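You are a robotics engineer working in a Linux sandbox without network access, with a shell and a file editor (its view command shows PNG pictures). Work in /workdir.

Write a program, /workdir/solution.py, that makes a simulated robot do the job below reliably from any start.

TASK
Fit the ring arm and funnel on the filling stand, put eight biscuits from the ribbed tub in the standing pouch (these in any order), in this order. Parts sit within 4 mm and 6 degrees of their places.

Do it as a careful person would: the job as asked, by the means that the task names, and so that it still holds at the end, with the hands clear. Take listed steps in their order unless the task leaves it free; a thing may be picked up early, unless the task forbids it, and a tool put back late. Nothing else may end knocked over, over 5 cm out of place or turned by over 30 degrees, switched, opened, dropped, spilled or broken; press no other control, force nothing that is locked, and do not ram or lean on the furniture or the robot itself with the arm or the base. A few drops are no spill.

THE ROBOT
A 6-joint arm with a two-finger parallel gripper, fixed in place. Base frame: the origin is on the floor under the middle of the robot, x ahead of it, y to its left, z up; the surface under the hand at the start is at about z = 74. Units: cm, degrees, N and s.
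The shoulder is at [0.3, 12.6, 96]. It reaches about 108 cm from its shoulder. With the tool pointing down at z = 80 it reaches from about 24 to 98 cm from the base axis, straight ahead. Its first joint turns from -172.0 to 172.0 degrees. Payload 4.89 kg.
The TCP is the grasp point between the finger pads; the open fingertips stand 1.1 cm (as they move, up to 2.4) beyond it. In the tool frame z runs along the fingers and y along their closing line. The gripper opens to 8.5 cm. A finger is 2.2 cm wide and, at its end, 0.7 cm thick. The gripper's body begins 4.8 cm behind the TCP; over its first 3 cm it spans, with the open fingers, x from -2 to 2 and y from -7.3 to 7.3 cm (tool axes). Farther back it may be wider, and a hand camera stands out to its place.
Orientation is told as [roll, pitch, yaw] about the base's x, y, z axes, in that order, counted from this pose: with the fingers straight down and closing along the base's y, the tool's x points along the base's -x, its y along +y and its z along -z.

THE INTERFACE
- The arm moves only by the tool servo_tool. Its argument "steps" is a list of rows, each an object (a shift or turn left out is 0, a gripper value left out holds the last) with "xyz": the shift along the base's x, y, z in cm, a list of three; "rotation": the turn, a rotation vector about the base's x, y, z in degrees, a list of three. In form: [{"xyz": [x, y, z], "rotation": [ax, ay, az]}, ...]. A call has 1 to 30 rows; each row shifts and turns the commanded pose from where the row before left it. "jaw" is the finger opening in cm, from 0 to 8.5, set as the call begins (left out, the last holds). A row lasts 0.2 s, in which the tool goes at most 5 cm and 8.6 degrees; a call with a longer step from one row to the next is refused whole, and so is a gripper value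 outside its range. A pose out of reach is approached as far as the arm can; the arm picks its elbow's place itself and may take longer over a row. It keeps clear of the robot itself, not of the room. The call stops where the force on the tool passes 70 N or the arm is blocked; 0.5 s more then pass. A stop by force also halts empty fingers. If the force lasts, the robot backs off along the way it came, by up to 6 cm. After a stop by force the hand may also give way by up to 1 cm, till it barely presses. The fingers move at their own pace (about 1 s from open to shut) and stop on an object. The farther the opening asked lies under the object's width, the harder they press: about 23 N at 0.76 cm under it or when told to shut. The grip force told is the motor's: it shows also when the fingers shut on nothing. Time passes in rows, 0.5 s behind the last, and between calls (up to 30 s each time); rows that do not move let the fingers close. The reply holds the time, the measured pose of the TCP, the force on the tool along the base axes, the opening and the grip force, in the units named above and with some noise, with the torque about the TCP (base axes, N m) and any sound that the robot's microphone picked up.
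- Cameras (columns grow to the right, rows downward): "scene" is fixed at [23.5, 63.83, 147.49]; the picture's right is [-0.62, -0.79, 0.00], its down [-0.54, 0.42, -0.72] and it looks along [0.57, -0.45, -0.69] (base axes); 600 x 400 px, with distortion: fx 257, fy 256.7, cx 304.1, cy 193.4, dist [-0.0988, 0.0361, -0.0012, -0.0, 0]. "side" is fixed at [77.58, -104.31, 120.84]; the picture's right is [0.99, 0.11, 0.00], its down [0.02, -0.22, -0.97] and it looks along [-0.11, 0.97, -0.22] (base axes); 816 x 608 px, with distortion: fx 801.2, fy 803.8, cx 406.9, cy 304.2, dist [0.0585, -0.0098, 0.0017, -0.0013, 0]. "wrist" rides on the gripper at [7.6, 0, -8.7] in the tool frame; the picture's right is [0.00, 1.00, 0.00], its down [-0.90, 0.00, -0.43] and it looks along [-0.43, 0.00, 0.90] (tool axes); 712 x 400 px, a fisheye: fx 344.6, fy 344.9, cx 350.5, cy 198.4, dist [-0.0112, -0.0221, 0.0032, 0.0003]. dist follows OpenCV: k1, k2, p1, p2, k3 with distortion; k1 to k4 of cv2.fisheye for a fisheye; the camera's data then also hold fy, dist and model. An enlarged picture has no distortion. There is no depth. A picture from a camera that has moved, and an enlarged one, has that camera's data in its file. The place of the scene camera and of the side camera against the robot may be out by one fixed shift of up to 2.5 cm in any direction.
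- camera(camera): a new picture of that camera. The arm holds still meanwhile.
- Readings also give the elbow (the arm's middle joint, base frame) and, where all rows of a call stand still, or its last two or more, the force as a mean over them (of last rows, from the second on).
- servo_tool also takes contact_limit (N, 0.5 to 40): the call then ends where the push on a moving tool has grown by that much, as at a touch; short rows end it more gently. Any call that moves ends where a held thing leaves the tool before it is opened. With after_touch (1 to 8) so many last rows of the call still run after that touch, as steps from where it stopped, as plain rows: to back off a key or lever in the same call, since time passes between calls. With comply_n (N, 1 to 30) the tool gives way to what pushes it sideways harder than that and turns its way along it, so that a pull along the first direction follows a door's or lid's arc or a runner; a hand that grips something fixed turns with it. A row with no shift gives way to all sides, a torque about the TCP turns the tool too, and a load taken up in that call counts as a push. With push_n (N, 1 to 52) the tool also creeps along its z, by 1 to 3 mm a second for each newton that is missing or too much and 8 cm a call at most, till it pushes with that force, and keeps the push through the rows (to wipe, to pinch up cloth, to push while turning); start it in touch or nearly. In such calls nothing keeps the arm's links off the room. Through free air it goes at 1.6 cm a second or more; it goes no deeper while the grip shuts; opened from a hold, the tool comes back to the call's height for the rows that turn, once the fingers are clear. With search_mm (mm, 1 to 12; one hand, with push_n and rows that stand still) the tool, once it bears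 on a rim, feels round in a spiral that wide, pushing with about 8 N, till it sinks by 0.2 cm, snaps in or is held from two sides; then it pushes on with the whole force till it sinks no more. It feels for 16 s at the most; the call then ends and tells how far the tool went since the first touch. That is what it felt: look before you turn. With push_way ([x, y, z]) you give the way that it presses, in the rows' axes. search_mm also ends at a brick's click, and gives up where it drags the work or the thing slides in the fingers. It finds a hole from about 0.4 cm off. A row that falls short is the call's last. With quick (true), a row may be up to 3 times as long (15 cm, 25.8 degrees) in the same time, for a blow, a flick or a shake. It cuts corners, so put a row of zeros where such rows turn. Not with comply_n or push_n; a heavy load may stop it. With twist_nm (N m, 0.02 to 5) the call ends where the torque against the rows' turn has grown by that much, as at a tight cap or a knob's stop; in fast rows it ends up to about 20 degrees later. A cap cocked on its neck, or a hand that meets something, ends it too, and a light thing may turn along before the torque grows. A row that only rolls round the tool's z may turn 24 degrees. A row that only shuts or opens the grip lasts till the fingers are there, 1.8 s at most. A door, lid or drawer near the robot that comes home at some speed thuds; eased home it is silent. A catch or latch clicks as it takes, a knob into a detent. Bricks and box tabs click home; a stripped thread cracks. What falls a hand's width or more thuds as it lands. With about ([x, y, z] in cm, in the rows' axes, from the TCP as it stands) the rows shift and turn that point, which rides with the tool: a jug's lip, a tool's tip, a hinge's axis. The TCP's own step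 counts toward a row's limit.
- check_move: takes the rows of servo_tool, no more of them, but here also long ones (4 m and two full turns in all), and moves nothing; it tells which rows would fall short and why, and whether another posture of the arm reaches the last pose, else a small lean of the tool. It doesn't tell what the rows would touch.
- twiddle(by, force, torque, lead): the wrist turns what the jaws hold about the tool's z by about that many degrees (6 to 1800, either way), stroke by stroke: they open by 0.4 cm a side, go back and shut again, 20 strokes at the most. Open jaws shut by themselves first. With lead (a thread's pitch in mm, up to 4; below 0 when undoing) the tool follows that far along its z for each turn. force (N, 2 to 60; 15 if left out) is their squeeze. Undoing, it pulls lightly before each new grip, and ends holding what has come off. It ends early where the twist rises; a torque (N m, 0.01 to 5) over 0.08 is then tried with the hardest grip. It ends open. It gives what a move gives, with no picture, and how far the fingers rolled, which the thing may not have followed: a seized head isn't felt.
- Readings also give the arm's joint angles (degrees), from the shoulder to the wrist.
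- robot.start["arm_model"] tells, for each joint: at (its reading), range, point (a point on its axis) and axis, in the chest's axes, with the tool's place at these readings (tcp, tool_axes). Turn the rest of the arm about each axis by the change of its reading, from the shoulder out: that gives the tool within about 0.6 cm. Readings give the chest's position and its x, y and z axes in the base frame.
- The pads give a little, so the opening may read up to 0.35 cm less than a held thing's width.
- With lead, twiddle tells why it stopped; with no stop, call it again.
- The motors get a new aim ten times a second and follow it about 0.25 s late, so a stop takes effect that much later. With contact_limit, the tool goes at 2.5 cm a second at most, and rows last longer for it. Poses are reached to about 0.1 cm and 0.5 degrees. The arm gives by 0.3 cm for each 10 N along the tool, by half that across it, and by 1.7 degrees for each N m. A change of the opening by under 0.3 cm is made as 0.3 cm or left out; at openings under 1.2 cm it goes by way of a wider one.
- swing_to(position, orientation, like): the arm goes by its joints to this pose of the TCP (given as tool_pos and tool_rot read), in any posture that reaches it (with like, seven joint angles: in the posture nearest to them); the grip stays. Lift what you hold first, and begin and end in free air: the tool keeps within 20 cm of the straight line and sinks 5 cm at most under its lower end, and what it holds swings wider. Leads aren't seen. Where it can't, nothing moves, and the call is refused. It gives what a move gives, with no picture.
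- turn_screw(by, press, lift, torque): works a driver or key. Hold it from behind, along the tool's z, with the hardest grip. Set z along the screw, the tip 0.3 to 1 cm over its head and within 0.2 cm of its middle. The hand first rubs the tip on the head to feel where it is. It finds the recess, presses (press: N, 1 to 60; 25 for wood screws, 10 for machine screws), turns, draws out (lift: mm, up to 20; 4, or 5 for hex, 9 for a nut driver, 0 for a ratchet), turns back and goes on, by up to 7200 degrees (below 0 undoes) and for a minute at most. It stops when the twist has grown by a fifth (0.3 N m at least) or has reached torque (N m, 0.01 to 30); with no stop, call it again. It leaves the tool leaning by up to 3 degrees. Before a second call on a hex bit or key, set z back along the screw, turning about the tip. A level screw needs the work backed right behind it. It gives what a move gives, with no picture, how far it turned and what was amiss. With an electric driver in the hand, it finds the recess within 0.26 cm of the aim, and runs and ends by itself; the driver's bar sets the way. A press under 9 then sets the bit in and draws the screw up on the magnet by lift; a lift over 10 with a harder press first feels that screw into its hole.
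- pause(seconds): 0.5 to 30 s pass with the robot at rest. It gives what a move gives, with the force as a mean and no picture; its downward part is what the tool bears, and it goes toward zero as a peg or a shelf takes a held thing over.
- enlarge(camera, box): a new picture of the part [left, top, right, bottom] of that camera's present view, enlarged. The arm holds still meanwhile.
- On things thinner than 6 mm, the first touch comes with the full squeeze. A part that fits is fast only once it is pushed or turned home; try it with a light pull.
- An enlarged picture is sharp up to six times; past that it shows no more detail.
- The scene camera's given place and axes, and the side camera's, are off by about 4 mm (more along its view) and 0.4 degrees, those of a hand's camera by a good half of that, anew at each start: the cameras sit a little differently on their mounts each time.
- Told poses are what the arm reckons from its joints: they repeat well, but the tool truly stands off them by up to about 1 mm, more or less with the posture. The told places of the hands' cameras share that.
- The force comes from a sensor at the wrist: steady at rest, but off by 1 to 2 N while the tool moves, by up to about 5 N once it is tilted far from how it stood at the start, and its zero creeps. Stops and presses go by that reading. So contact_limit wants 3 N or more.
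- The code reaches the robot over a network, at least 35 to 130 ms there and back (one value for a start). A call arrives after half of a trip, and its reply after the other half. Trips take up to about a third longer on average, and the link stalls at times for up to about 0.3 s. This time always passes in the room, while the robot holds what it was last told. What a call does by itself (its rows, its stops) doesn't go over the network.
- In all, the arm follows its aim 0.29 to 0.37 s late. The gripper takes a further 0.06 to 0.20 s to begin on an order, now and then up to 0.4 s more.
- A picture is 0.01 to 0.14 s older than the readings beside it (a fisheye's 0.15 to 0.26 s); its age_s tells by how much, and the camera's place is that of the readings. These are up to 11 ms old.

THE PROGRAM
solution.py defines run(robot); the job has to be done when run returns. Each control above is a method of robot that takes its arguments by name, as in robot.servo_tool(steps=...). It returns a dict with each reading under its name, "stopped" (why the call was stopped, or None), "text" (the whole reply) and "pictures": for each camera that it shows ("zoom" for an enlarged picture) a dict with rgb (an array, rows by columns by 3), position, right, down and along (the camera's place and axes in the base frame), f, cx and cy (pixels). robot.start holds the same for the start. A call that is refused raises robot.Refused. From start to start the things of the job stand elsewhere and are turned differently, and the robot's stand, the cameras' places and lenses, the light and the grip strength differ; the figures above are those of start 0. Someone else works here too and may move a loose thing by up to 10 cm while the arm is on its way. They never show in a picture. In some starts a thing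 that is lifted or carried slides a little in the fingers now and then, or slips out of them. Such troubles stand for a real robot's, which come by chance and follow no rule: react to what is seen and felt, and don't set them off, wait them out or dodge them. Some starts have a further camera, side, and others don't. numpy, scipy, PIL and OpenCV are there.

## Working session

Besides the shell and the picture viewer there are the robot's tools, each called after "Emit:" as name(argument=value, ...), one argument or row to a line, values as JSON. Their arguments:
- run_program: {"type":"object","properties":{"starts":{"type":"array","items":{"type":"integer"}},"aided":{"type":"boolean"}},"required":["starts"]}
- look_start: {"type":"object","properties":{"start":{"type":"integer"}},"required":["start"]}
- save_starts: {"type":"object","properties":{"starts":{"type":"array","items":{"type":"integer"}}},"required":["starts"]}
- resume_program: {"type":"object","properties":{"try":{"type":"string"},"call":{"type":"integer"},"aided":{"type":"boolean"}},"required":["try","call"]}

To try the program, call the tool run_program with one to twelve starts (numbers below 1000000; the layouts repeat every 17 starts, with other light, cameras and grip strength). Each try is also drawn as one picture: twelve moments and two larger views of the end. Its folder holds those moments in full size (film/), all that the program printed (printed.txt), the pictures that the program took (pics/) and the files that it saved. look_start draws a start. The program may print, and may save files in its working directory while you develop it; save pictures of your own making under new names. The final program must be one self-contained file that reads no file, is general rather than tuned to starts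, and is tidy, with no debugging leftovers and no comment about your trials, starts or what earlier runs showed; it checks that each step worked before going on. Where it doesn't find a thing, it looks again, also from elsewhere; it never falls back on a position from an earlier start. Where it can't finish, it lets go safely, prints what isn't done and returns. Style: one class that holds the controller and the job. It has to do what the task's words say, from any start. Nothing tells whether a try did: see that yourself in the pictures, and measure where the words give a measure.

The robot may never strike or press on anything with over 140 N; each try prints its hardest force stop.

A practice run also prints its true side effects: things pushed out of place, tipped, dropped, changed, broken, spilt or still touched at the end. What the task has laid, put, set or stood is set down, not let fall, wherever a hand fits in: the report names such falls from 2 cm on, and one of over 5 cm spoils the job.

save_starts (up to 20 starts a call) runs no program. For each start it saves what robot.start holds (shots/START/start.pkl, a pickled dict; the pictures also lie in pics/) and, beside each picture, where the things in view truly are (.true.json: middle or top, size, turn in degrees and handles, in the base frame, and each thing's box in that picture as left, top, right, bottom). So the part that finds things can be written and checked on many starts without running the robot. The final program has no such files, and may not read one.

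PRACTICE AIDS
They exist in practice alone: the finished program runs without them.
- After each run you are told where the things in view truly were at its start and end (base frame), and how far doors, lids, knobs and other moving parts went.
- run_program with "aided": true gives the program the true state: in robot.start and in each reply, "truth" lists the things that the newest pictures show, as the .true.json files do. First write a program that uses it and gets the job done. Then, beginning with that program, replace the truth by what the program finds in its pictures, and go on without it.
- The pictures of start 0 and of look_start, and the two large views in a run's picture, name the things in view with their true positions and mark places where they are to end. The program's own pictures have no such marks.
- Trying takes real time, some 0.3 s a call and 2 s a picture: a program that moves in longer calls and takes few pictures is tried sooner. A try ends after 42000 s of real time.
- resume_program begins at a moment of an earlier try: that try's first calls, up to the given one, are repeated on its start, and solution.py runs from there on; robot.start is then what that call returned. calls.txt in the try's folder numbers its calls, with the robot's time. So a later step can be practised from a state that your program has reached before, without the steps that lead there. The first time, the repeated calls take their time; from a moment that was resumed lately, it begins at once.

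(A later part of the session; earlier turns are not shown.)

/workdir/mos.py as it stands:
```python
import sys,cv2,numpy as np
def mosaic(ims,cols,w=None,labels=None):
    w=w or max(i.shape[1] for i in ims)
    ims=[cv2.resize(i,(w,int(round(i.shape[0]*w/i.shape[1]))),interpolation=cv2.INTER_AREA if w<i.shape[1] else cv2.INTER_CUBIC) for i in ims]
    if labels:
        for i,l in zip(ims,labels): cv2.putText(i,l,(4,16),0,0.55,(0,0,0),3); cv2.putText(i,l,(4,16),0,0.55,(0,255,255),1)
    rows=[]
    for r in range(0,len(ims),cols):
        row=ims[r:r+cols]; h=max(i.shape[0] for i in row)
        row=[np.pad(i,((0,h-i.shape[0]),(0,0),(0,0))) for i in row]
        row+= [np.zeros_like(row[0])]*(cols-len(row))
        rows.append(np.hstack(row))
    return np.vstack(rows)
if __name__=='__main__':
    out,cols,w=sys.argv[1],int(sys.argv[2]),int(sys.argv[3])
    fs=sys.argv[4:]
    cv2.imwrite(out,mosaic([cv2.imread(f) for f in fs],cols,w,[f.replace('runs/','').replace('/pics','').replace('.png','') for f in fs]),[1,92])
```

Emit:
run_program(
  starts=[61,62,63,64,65,66,67,68,69,73,74,75],
)

```text
start 61: the program ran to its end; ended at 687 s after 359 calls; force stops 0; side effects: none; picture: runs/061_start61/film.png
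truly, at the start (base frame, cm): ring arm middle [47.4, 27.9, 76.4], turned -53.0 degrees; wide funnel middle [69.7, 42.9, 78.3], turned 146.0 degrees; biscuit middle [80.8, -9.8, 76.3], turned -55.0 degrees; standing pouch middle [71.4, 16.3, 82.0]; biscuit middle [87.0, -4.6, 76.3], turned -44.0 degrees; biscuit middle [85.2, 2.8, 76.4], turned -43.0 degrees; biscuit middle [79.5, -2.9, 76.4], turned -43.0 degrees; biscuit middle [89.2, -1.3, 76.3], turned -55.0 degrees; biscuit middle [81.7, 0.6, 76.3], turned -54.0 degrees; biscuit middle [76.6, -5.6, 76.3], turned -44.0 degrees; biscuit middle [84.1, -7.4, 76.3], turned -44.0 degrees; ring rest middle [47.3, 27.8, 75.0], turned -53.0 degrees
truly, at the end (base frame, cm): ring arm middle [73.2, 18.1, 95.2], turned -45.0 degrees; wide funnel middle [71.4, 16.3, 95.2], turned 146.0 degrees; biscuit middle [62.4, 50.8, 74.3], turned 7.0 degrees; standing pouch middle [71.0, 16.5, 82.1]; biscuit middle [72.8, 17.7, 77.2], turned -33.0 degrees; biscuit middle [70.5, 17.7, 75.6], turned -56.0 degrees; biscuit middle [69.9, 17.4, 76.5], turned -72.0 degrees; biscuit middle [71.4, 15.3, 76.6], turned 19.0 degrees; biscuit middle [68.7, 18.4, 75.2], turned -49.0 degrees; biscuit middle [73.3, 15.0, 75.2], turned -70.0 degrees; biscuit middle [72.7, 15.4, 76.0], turned -74.0 degrees
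truly, parts that move: light switch rocker turns from -7 (shut) to 7 (open) degrees: 7 at the start, 7 to 7 on the way, 7 at the end
Trouble (fit the ring arm): stopped in row 4: the held thing left the tool; the commanded pose is now the measured one
Done.

start 62: the program ran to its end; ended at 691 s after 350 calls; force stops 0; side effects: none; picture: runs/061_start62/film.png
truly, at the start (base frame, cm): ring arm middle [50.3, 33.8, 76.4], turned -13.0 degrees; wide funnel middle [65.3, 50.9, 78.3], turned -144.0 degrees; biscuit middle [83.8, 9.1, 76.3], turned -69.0 degrees; standing pouch middle [71.4, 23.3, 82.0]; biscuit middle [87.7, 10.4, 76.4], turned -59.0 degrees; biscuit middle [84.0, 0.8, 76.3], turned -59.0 degrees; biscuit middle [90.6, 5.3, 76.3], turned -70.0 degrees; biscuit middle [77.3, 4.6, 76.3], turned -59.0 degrees; biscuit middle [80.2, -0.6, 76.3], turned -70.0 degrees; biscuit middle [87.5, 2.8, 76.3], turned -59.0 degrees; biscuit middle [80.8, 6.4, 76.4], turned -59.0 degrees
truly, at the end (base frame, cm): ring arm middle [73.3, 25.1, 95.2], turned -45.0 degrees; wide funnel middle [71.5, 23.3, 95.2], turned -146.0 degrees; biscuit middle [72.5, 26.6, 77.0], turned -25.0 degrees; standing pouch middle [71.6, 24.6, 82.1]; biscuit middle [73.3, 23.1, 75.2], turned -41.0 degrees; biscuit middle [70.3, 25.8, 75.2], turned -31.0 degrees; biscuit middle [73.4, 23.4, 76.6], turned -15.0 degrees; biscuit middle [72.8, 24.0, 75.8], turned -30.0 degrees; biscuit middle [70.9, 23.8, 77.1], turned -33.0 degrees; biscuit middle [69.1, 26.1, 76.3], turned -8.0 degrees; biscuit middle [70.7, 24.2, 76.2], turned -81.0 degrees
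truly, parts that move: light switch rocker turns from -7 (shut) to 7 (open) degrees: 7 at the start, 7 to 7 on the way, 7 at the end
Done.

start 63: the program ran to its end; ended at 693 s after 350 calls; force stops 0; side effects: none; picture: runs/061_start63/film.png
truly, at the start (base frame, cm): ring arm middle [48.3, 25.9, 76.5], turned 94.0 degrees; wide funnel middle [66.9, 46.8, 78.3], turned 155.0 degrees; biscuit middle [84.8, 0.6, 76.4], turned -59.0 degrees; standing pouch middle [71.4, 16.3, 82.0]; biscuit middle [81.3, -1.2, 76.3], turned -59.0 degrees; biscuit middle [84.1, -6.4, 76.3], turned -70.0 degrees; biscuit middle [94.6, -0.5, 76.3], turned -70.0 degrees; biscuit middle [91.8, 4.5, 76.4], turned -59.0 degrees; biscuit middle [91.5, -3.1, 76.3], turned -59.0 degrees; biscuit middle [88.0, -5.1, 76.3], turned -59.0 degrees; biscuit middle [87.8, 3.3, 76.3], turned -70.0 degrees; ring rest middle [50.5, 24.8, 75.0], turned -47.0 degrees
truly, at the end (base frame, cm): ring arm middle [73.3, 18.1, 95.2], turned -45.0 degrees; wide funnel middle [71.5, 16.3, 95.2], turned 153.0 degrees; biscuit middle [72.2, 18.5, 77.0], turned -34.0 degrees; standing pouch middle [70.8, 16.3, 82.0]; biscuit middle [71.5, 16.9, 76.7], turned -45.0 degrees; biscuit middle [70.5, 18.8, 77.0], turned -31.0 degrees; biscuit middle [68.7, 18.2, 76.6], turned -5.0 degrees; biscuit middle [72.3, 15.7, 76.3], turned -20.0 degrees; biscuit middle [72.8, 14.6, 76.2], turned -12.0 degrees; biscuit middle [72.6, 13.7, 76.4], turned 1.0 degrees; biscuit middle [68.7, 15.9, 76.9], turned -56.0 degrees
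truly, parts that move: light switch rocker turns from -7 (shut) to 7 (open) degrees: 7 at the start, 7 to 7 on the way, 7 at the end
Done.

start 64: the program ran to its end; ended at 673 s after 350 calls; force stops 0; side effects: none; picture: runs/061_start64/film.png
truly, at the start (base frame, cm): ring arm middle [49.5, 20.6, 76.4], turned -27.0 degrees; wide funnel middle [71.5, 45.6, 78.3], turned 56.0 degrees; biscuit middle [80.5, -6.8, 76.3], turned -64.0 degrees; standing pouch middle [71.4, 16.3, 82.0]; biscuit middle [83.1, 3.3, 76.3], turned -64.0 degrees; biscuit middle [86.9, 4.9, 76.4], turned -53.0 degrees; biscuit middle [90.3, 0.2, 76.3], turned -64.0 degrees; biscuit middle [87.5, -2.7, 76.3], turned -53.0 degrees; biscuit middle [84.2, -5.0, 76.3], turned -53.0 degrees; biscuit middle [80.4, 0.3, 76.4], turned -53.0 degrees; biscuit middle [77.1, -1.9, 76.3], turned -53.0 degrees
truly, at the end (base frame, cm): ring arm middle [73.2, 18.1, 95.2], turned -45.0 degrees; wide funnel middle [71.4, 16.3, 95.2], turned 56.0 degrees; biscuit middle [71.3, 19.9, 77.2], turned -31.0 degrees; standing pouch middle [72.0, 17.6, 82.1]; biscuit middle [73.3, 17.0, 75.9], turned -26.0 degrees; biscuit middle [71.3, 18.0, 75.7], turned -14.0 degrees; biscuit middle [73.2, 17.6, 76.7], turned -5.0 degrees; biscuit middle [70.9, 18.0, 77.0], turned -58.0 degrees; biscuit middle [73.3, 15.7, 75.3], turned 22.0 degrees; biscuit middle [69.5, 18.6, 75.9], turned -37.0 degrees; biscuit middle [74.3, 15.7, 76.2], turned -5.0 degrees
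truly, parts that move: light switch rocker turns from -7 (shut) to 7 (open) degrees: 7 at the start, 7 to 7 on the way, 7 at the end
Done.

start 65: the program ran to its end; ended at 694 s after 350 calls; force stops 0; side effects: none; picture: runs/061_start65/film.png
truly, at the start (base frame, cm): ring arm middle [46.0, 31.2, 75.8], turned 51.0 degrees; wide funnel middle [63.9, 41.2, 78.3], turned -141.0 degrees; biscuit middle [87.1, 6.5, 76.3], turned -70.0 degrees; standing pouch middle [67.9, 19.8, 82.0]; biscuit middle [90.8, 0.1, 76.3], turned -59.0 degrees; biscuit middle [87.3, -1.9, 76.3], turned -59.0 degrees; biscuit middle [93.9, 2.7, 76.3], turned -70.0 degrees; biscuit middle [91.1, 7.7, 76.4], turned -59.0 degrees; biscuit middle [80.6, 2.0, 76.3], turned -59.0 degrees; biscuit middle [83.5, -3.2, 76.3], turned -70.0 degrees; biscuit middle [84.1, 3.8, 76.4], turned -59.0 degrees; ring rest middle [47.0, 26.0, 75.0], turned -43.0 degrees
truly, at the end (base frame, cm): ring arm middle [69.7, 21.6, 95.2], turned -45.0 degrees; wide funnel middle [67.9, 19.7, 95.2], turned -143.0 degrees; biscuit middle [69.5, 22.0, 77.0], turned -38.0 degrees; standing pouch middle [67.6, 20.5, 82.1]; biscuit middle [67.5, 22.5, 76.8], turned -28.0 degrees; biscuit middle [66.5, 22.4, 76.9], turned -33.0 degrees; biscuit middle [65.1, 21.8, 76.7], turned 79.0 degrees; biscuit middle [66.7, 20.4, 76.6], turned -41.0 degrees; biscuit middle [68.8, 18.2, 76.4], turned -12.0 degrees; biscuit middle [69.1, 20.0, 77.0], turned 14.0 degrees; biscuit middle [69.7, 19.2, 76.8], turned -1.0 degrees
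truly, parts that move: light switch rocker turns from -7 (shut) to 7 (open) degrees: 7 at the start, 7 to 7 on the way, 7 at the end
Done.

start 66: the program ran to its end; ended at 743 s after 396 calls; force stops 0; side effects: none; picture: runs/061_start66/film.png
truly, at the start (base frame, cm): ring arm middle [30.9, 31.7, 75.5], turned -101.0 degrees; wide funnel middle [59.6, 45.0, 78.3], turned -55.0 degrees; biscuit middle [86.0, 5.1, 76.3], turned -66.0 degrees; standing pouch middle [60.8, 19.8, 82.0]; biscuit middle [76.0, -1.7, 76.3], turned -66.0 degrees; biscuit middle [78.9, 8.3, 76.3], turned -65.0 degrees; biscuit middle [79.8, 0.0, 76.3], turned -55.0 degrees; biscuit middle [83.1, 2.2, 76.3], turned -55.0 degrees; biscuit middle [72.7, 3.2, 76.3], turned -55.0 degrees; biscuit middle [82.7, 9.8, 76.4], turned -54.0 degrees; biscuit middle [76.1, 5.3, 76.4], turned -54.0 degrees
truly, at the end (base frame, cm): ring arm middle [62.6, 21.6, 95.2], turned -45.0 degrees; wide funnel middle [60.7, 19.9, 95.2], turned -56.0 degrees; biscuit middle [52.0, 53.7, 74.3], turned -3.0 degrees; standing pouch middle [60.7, 20.7, 82.0]; biscuit middle [59.6, 21.0, 75.9], turned -54.0 degrees; biscuit middle [59.4, 21.1, 75.2], turned -35.0 degrees; biscuit middle [64.5, 18.9, 77.0], turned 164.0 degrees; biscuit middle [62.1, 21.9, 76.5], turned -63.0 degrees; biscuit middle [61.7, 18.8, 75.4], turned -69.0 degrees; biscuit middle [61.6, 19.0, 76.3], turned 19.0 degrees; biscuit middle [58.4, 23.0, 76.2], turned -70.0 degrees
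truly, parts that move: light switch rocker turns from -7 (shut) to 7 (open) degrees: 7 at the start, 7 to 7 on the way, 7 at the end
Trouble (fit the ring arm): stopped in row 4: the held thing left the tool; the commanded pose is now the measured one
Trouble (fit the funnel): stopped in row 5: the held thing left the tool; the commanded pose is now the measured one
Done.

start 67: the program ran to its end; ended at 667 s after 350 calls; force stops 0; side effects: none; picture: runs/061_start67/film.png
truly, at the start (base frame, cm): ring arm middle [41.3, 26.2, 76.4], turned -47.0 degrees; wide funnel middle [59.0, 44.2, 78.3], turned -21.0 degrees; biscuit middle [81.4, -3.8, 76.3], turned -53.0 degrees; standing pouch middle [64.3, 16.3, 82.0]; biscuit middle [80.9, 3.7, 76.4], turned -53.0 degrees; biscuit middle [74.5, -8.0, 76.3], turned -64.0 degrees; biscuit middle [77.1, 2.1, 76.3], turned -64.0 degrees; biscuit middle [74.4, -0.9, 76.4], turned -53.0 degrees; biscuit middle [71.1, -3.1, 76.3], turned -53.0 degrees; biscuit middle [84.2, -1.0, 76.3], turned -64.0 degrees; biscuit middle [78.2, -6.2, 76.3], turned -53.0 degrees
truly, at the end (base frame, cm): ring arm middle [66.2, 18.1, 95.2], turned -45.0 degrees; wide funnel middle [64.5, 16.1, 95.2], turned -21.0 degrees; biscuit middle [63.2, 17.3, 76.3], turned -29.0 degrees; standing pouch middle [63.9, 16.3, 82.1]; biscuit middle [65.3, 16.9, 75.2], turned -63.0 degrees; biscuit middle [62.5, 17.0, 75.4], turned -61.0 degrees; biscuit middle [63.7, 17.2, 77.1], turned -16.0 degrees; biscuit middle [61.5, 19.3, 76.6], turned -54.0 degrees; biscuit middle [66.5, 14.7, 75.8], turned -21.0 degrees; biscuit middle [65.9, 15.5, 76.5], turned 1.0 degrees; biscuit middle [63.0, 14.6, 76.9], turned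 90.0 degrees
truly, parts that move: light switch rocker turns from -7 (shut) to 7 (open) degrees: 7 at the start, 7 to 7 on the way, 7 at the end
Done.

start 68: the program ran to its end; ended at 692 s after 350 calls; force stops 0; side effects: none; picture: runs/061_start68/film.png
truly, at the start (base frame, cm): ring arm middle [45.0, 25.7, 75.9], turned 36.0 degrees; wide funnel middle [66.8, 44.3, 78.3], turned -45.0 degrees; biscuit middle [84.8, -2.7, 76.4], turned -83.0 degrees; standing pouch middle [67.9, 12.7, 82.0]; biscuit middle [81.5, -9.6, 76.3], turned -83.0 degrees; biscuit middle [76.8, -3.5, 76.4], turned -83.0 degrees; biscuit middle [85.3, -8.5, 76.3], turned -94.0 degrees; biscuit middle [77.5, -10.0, 76.3], turned -83.0 degrees; biscuit middle [73.4, -9.7, 76.3], turned -94.0 degrees; biscuit middle [80.7, -2.2, 76.3], turned -93.0 degrees; biscuit middle [72.8, -3.7, 76.3], turned -83.0 degrees; ring rest middle [45.1, 23.2, 75.0], turned -50.0 degrees
truly, at the end (base frame, cm): ring arm middle [69.7, 14.5, 95.2], turned -45.0 degrees; wide funnel middle [67.9, 12.8, 95.2], turned -45.0 degrees; biscuit middle [65.8, 15.3, 76.7], turned -58.0 degrees; standing pouch middle [67.3, 13.2, 82.1]; biscuit middle [68.3, 13.9, 75.8], turned -64.0 degrees; biscuit middle [67.7, 14.2, 76.4], turned -27.0 degrees; biscuit middle [67.9, 13.0, 75.2], turned 21.0 degrees; biscuit middle [71.3, 11.9, 77.1], turned 98.0 degrees; biscuit middle [68.8, 11.3, 76.3], turned 23.0 degrees; biscuit middle [64.5, 14.0, 76.8], turned -119.0 degrees; biscuit middle [69.1, 10.8, 76.8], turned 5.0 degrees
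truly, parts that move: light switch rocker turns from -7 (shut) to 7 (open) degrees: 7 at the start, 7 to 7 on the way, 7 at the end
Done.

start 69: the program ran to its end; ended at 688 s after 337 calls; force stops 0; side effects: none; picture: runs/061_start69/film.png
truly, at the start (base frame, cm): ring arm middle [50.4, 25.6, 76.0], turned -164.0 degrees; wide funnel middle [67.1, 43.2, 78.3], turned 83.0 degrees; biscuit middle [85.5, 2.5, 76.3], turned -37.0 degrees; standing pouch middle [75.0, 19.8, 82.0]; biscuit middle [82.4, -4.9, 76.3], turned -27.0 degrees; biscuit middle [93.2, 2.9, 76.3], turned -38.0 degrees; biscuit middle [92.0, -0.9, 76.3], turned -27.0 degrees; biscuit middle [88.1, 5.6, 76.4], turned -26.0 degrees; biscuit middle [90.1, -4.5, 76.3], turned -27.0 degrees; biscuit middle [84.4, -1.5, 76.4], turned -26.0 degrees; biscuit middle [87.6, -7.7, 76.3], turned -38.0 degrees
truly, at the end (base frame, cm): ring arm middle [76.8, 21.6, 95.2], turned -45.0 degrees; wide funnel middle [75.1, 19.7, 95.2], turned 80.0 degrees; biscuit middle [76.9, 21.9, 77.1], turned -38.0 degrees; standing pouch middle [74.9, 20.3, 82.1]; biscuit middle [76.6, 19.5, 75.2], turned 82.0 degrees; biscuit middle [73.8, 21.6, 76.7], turned -71.0 degrees; biscuit middle [74.6, 21.8, 76.7], turned -63.0 degrees; biscuit middle [76.2, 21.4, 77.1], turned -4.0 degrees; biscuit middle [72.6, 21.7, 76.4], turned -56.0 degrees; biscuit middle [77.2, 18.4, 76.4], turned -82.0 degrees; biscuit middle [72.7, 20.4, 76.2], turned 25.0 degrees
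Done.

start 73: the program ran to its end; ended at 771 s after 413 calls; force stops 0; side effects: fill pouch was pushed out of place; picture: runs/061_start73/film.png
truly, at the start (base frame, cm): ring arm middle [41.6, 30.8, 75.8], turned 37.0 degrees; wide funnel middle [65.7, 44.7, 78.3], turned -168.0 degrees; biscuit middle [68.8, -5.8, 76.4], turned -48.0 degrees; standing pouch middle [64.3, 16.3, 82.0]; biscuit middle [72.9, -10.8, 76.3], turned -49.0 degrees; biscuit middle [76.0, -8.2, 76.3], turned -49.0 degrees; biscuit middle [74.9, -0.7, 76.4], turned -48.0 degrees; biscuit middle [69.4, -12.8, 76.3], turned -60.0 degrees; biscuit middle [78.6, -5.1, 76.3], turned -60.0 degrees; biscuit middle [71.2, -2.6, 76.3], turned -59.0 degrees; biscuit middle [65.6, -8.2, 76.3], turned -49.0 degrees
truly, at the end (base frame, cm): ring arm middle [66.2, 18.1, 95.2], turned -45.0 degrees; wide funnel middle [64.4, 16.2, 95.2], turned -169.0 degrees; biscuit middle [61.7, 37.9, 76.2], turned 35.0 degrees; standing pouch middle [63.1, 36.1, 81.3]; biscuit middle [63.0, 37.9, 76.1], turned -96.0 degrees; biscuit middle [66.0, 37.5, 75.5], turned 24.0 degrees; biscuit middle [64.5, 35.4, 75.2], turned 22.0 degrees; biscuit middle [61.2, 34.2, 75.3], turned 40.0 degrees; biscuit middle [64.5, 38.1, 76.0], turned 52.0 degrees; biscuit middle [61.0, 35.1, 75.0], turned 6.0 degrees; biscuit middle [63.1, 34.4, 75.8], turned 44.0 degrees
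truly, parts that move: light switch rocker turns from -7 (shut) to 7 (open) degrees: 7 at the start, 7 to 7 on the way, 7 at the end
Trouble (put the pouch back): the pouch is caught
Trouble (put the pouch back): the standing pouch is not to be seen
Trouble (put the pouch back): the standing pouch is not to be seen
Trouble (put the pouch back): the standing pouch is not to be seen
Trouble (put the pouch back): the standing pouch is not to be seen
Not done: put the pouch back; see that the funnel still sits

start 74: the program ran to its end; ended at 686 s after 345 calls; force stops 0; side effects: none; picture: runs/061_start74/film.png
truly, at the start (base frame, cm): ring arm middle [46.1, 22.5, 76.0], turned 153.0 degrees; wide funnel middle [55.1, 40.2, 78.3], turned -45.0 degrees; biscuit middle [65.3, -11.8, 76.3], turned -43.0 degrees; standing pouch middle [60.8, 12.7, 82.0]; biscuit middle [69.6, -16.0, 76.3], turned -54.0 degrees; biscuit middle [77.9, -7.4, 76.3], turned -54.0 degrees; biscuit middle [68.2, -9.1, 76.4], turned -43.0 degrees; biscuit middle [70.4, -5.6, 76.3], turned -54.0 degrees; biscuit middle [73.8, -3.3, 76.4], turned -43.0 degrees; biscuit middle [75.7, -10.7, 76.3], turned -43.0 degrees; biscuit middle [72.9, -13.6, 76.3], turned -43.0 degrees
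truly, at the end (base frame, cm): ring arm middle [62.6, 14.5, 95.2], turned -45.0 degrees; wide funnel middle [60.9, 12.7, 95.2], turned -45.0 degrees; biscuit middle [60.9, 14.7, 76.4], turned -25.0 degrees; standing pouch middle [61.1, 13.9, 82.1]; biscuit middle [63.5, 12.1, 76.2], turned 1.0 degrees; biscuit middle [60.4, 14.3, 76.0], turned -29.0 degrees; biscuit middle [60.2, 13.1, 75.4], turned -72.0 degrees; biscuit middle [63.4, 13.2, 76.6], turned 8.0 degrees; biscuit middle [61.7, 12.2, 75.8], turned 81.0 degrees; biscuit middle [62.2, 15.6, 77.2], turned -31.0 degrees; biscuit middle [62.3, 14.6, 76.8], turned -51.0 degrees
truly, parts that move: light switch rocker turns from -7 (shut) to 7 (open) degrees: 7 at the start, 7 to 7 on the way, 7 at the end
Done.

start 75: the program ran to its end; ended at 685 s after 355 calls; force stops 0; side effects: none; picture: runs/061_start75/film.png
truly, at the start (base frame, cm): ring arm middle [37.6, 16.6, 76.5], turned -11.0 degrees; wide funnel middle [58.9, 35.8, 78.3], turned -59.0 degrees; biscuit middle [71.6, -2.8, 76.4], turned -49.0 degrees; standing pouch middle [60.8, 12.7, 82.0]; biscuit middle [78.8, -5.3, 76.3], turned -50.0 degrees; biscuit middle [74.1, 0.4, 76.3], turned -60.0 degrees; biscuit middle [72.1, -9.8, 76.3], turned -61.0 degrees; biscuit middle [75.7, -7.8, 76.3], turned -50.0 degrees; biscuit middle [77.8, 2.2, 76.4], turned -49.0 degrees; biscuit middle [68.4, -5.2, 76.3], turned -50.0 degrees; biscuit middle [81.4, -2.3, 76.3], turned -61.0 degrees; ring rest middle [40.2, 20.0, 75.0], turned -60.0 degrees
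truly, at the end (base frame, cm): ring arm middle [62.6, 14.6, 95.2], turned -45.0 degrees; wide funnel middle [60.7, 12.8, 95.2], turned -57.0 degrees; biscuit middle [61.1, 15.7, 77.1], turned -25.0 degrees; standing pouch middle [60.6, 13.4, 82.1]; biscuit middle [59.2, 14.3, 75.7], turned -38.0 degrees; biscuit middle [58.4, 15.1, 75.2], turned 2.0 degrees; biscuit middle [62.9, 12.1, 75.2], turned -22.0 degrees; biscuit middle [61.9, 12.8, 75.8], turned -13.0 degrees; biscuit middle [61.4, 13.0, 76.5], turned -7.0 degrees; biscuit middle [62.9, 11.0, 76.9], turned 6.0 degrees; biscuit middle [60.5, 12.9, 77.1], turned -42.0 degrees
truly, parts that move: light switch rocker turns from -7 (shut) to 7 (open) degrees: 7 at the start, 7 to 7 on the way, 7 at the end
Done.
```

```bash
cd /workdir; for s in 61 66; do grep gain runs/061_start$s/dbg.txt | tr '\n' ' '; echo; done; python3 mos.py v/a.jpg 8 195 $(ls runs/061_start61/pics/*zoom.png | tail -30 | head -24 | tail -8) $(ls runs/061_start66/pics/*zoom.png | tail -30 | head -24 | tail -8) $(ls runs/061_start61/pics/*zoom.png | tail -30 | head -8) $(ls runs/061_start66/pics/*zoom.png | tail -30 | head -8); grep -v state runs/061_start73/dbg.txt | sed -n '/stand the pouch up/,$p' | head -20
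```

```text
 gain 0.22 3.87  gain 3.41 7.84  gain 2.99 9.66  gain 2.95 8.58  gain 3.28 6.9  gain 11.08 5.21  gain 10.72 5.16  gain 10.29 2.7 
 gain 0.51 3.92  gain 3.84 5.84  gain 4.09 7.71  gain 2.98 7.43  gain 3.83 8.23  gain 3.2 6.05  gain 5.96 8.18  gain 4.61 5.79 
 step stand the pouch up 613.9
 grasp 0.16 32.7
 score 0.6
 label [ 0.46 -1.03  0.    0.    0.    9.28] 0.6 0.65
 score 0.53
 label [ 0.35 -0.92  0.1   1.22 -2.21  7.78] 0.53 0.7
 step put the pouch back 640.6
 grasp 0.16 32.6
 trouble the pouch is caught 651.6 [56.91 32.62 84.06] 0.16 32.9 None
 step put the pouch back 660.3
 lying [-6.65 -1.29  2.4 ] [  1.31   0.   123.42] 0.31 0.18
 lying [-9.24 -2.4   2.4 ] [-10.59   0.   128.4 ] 0.3 0.32
 score 0.45
 score 0.52
 label [ 0.62 -1.15  0.   -1.22  2.21  0.99] 0.52 0.46
 score 0.4
 score 0.44
 trouble the standing pouch is not to be seen 685.0 [43.78 36.05 93.84] 8.52 0.1 None
 step put the pouch back 687.7
 lying [-6.62 -1.89  2.4 ] [  1.53   0.   124.35] 0.3 0.17
```

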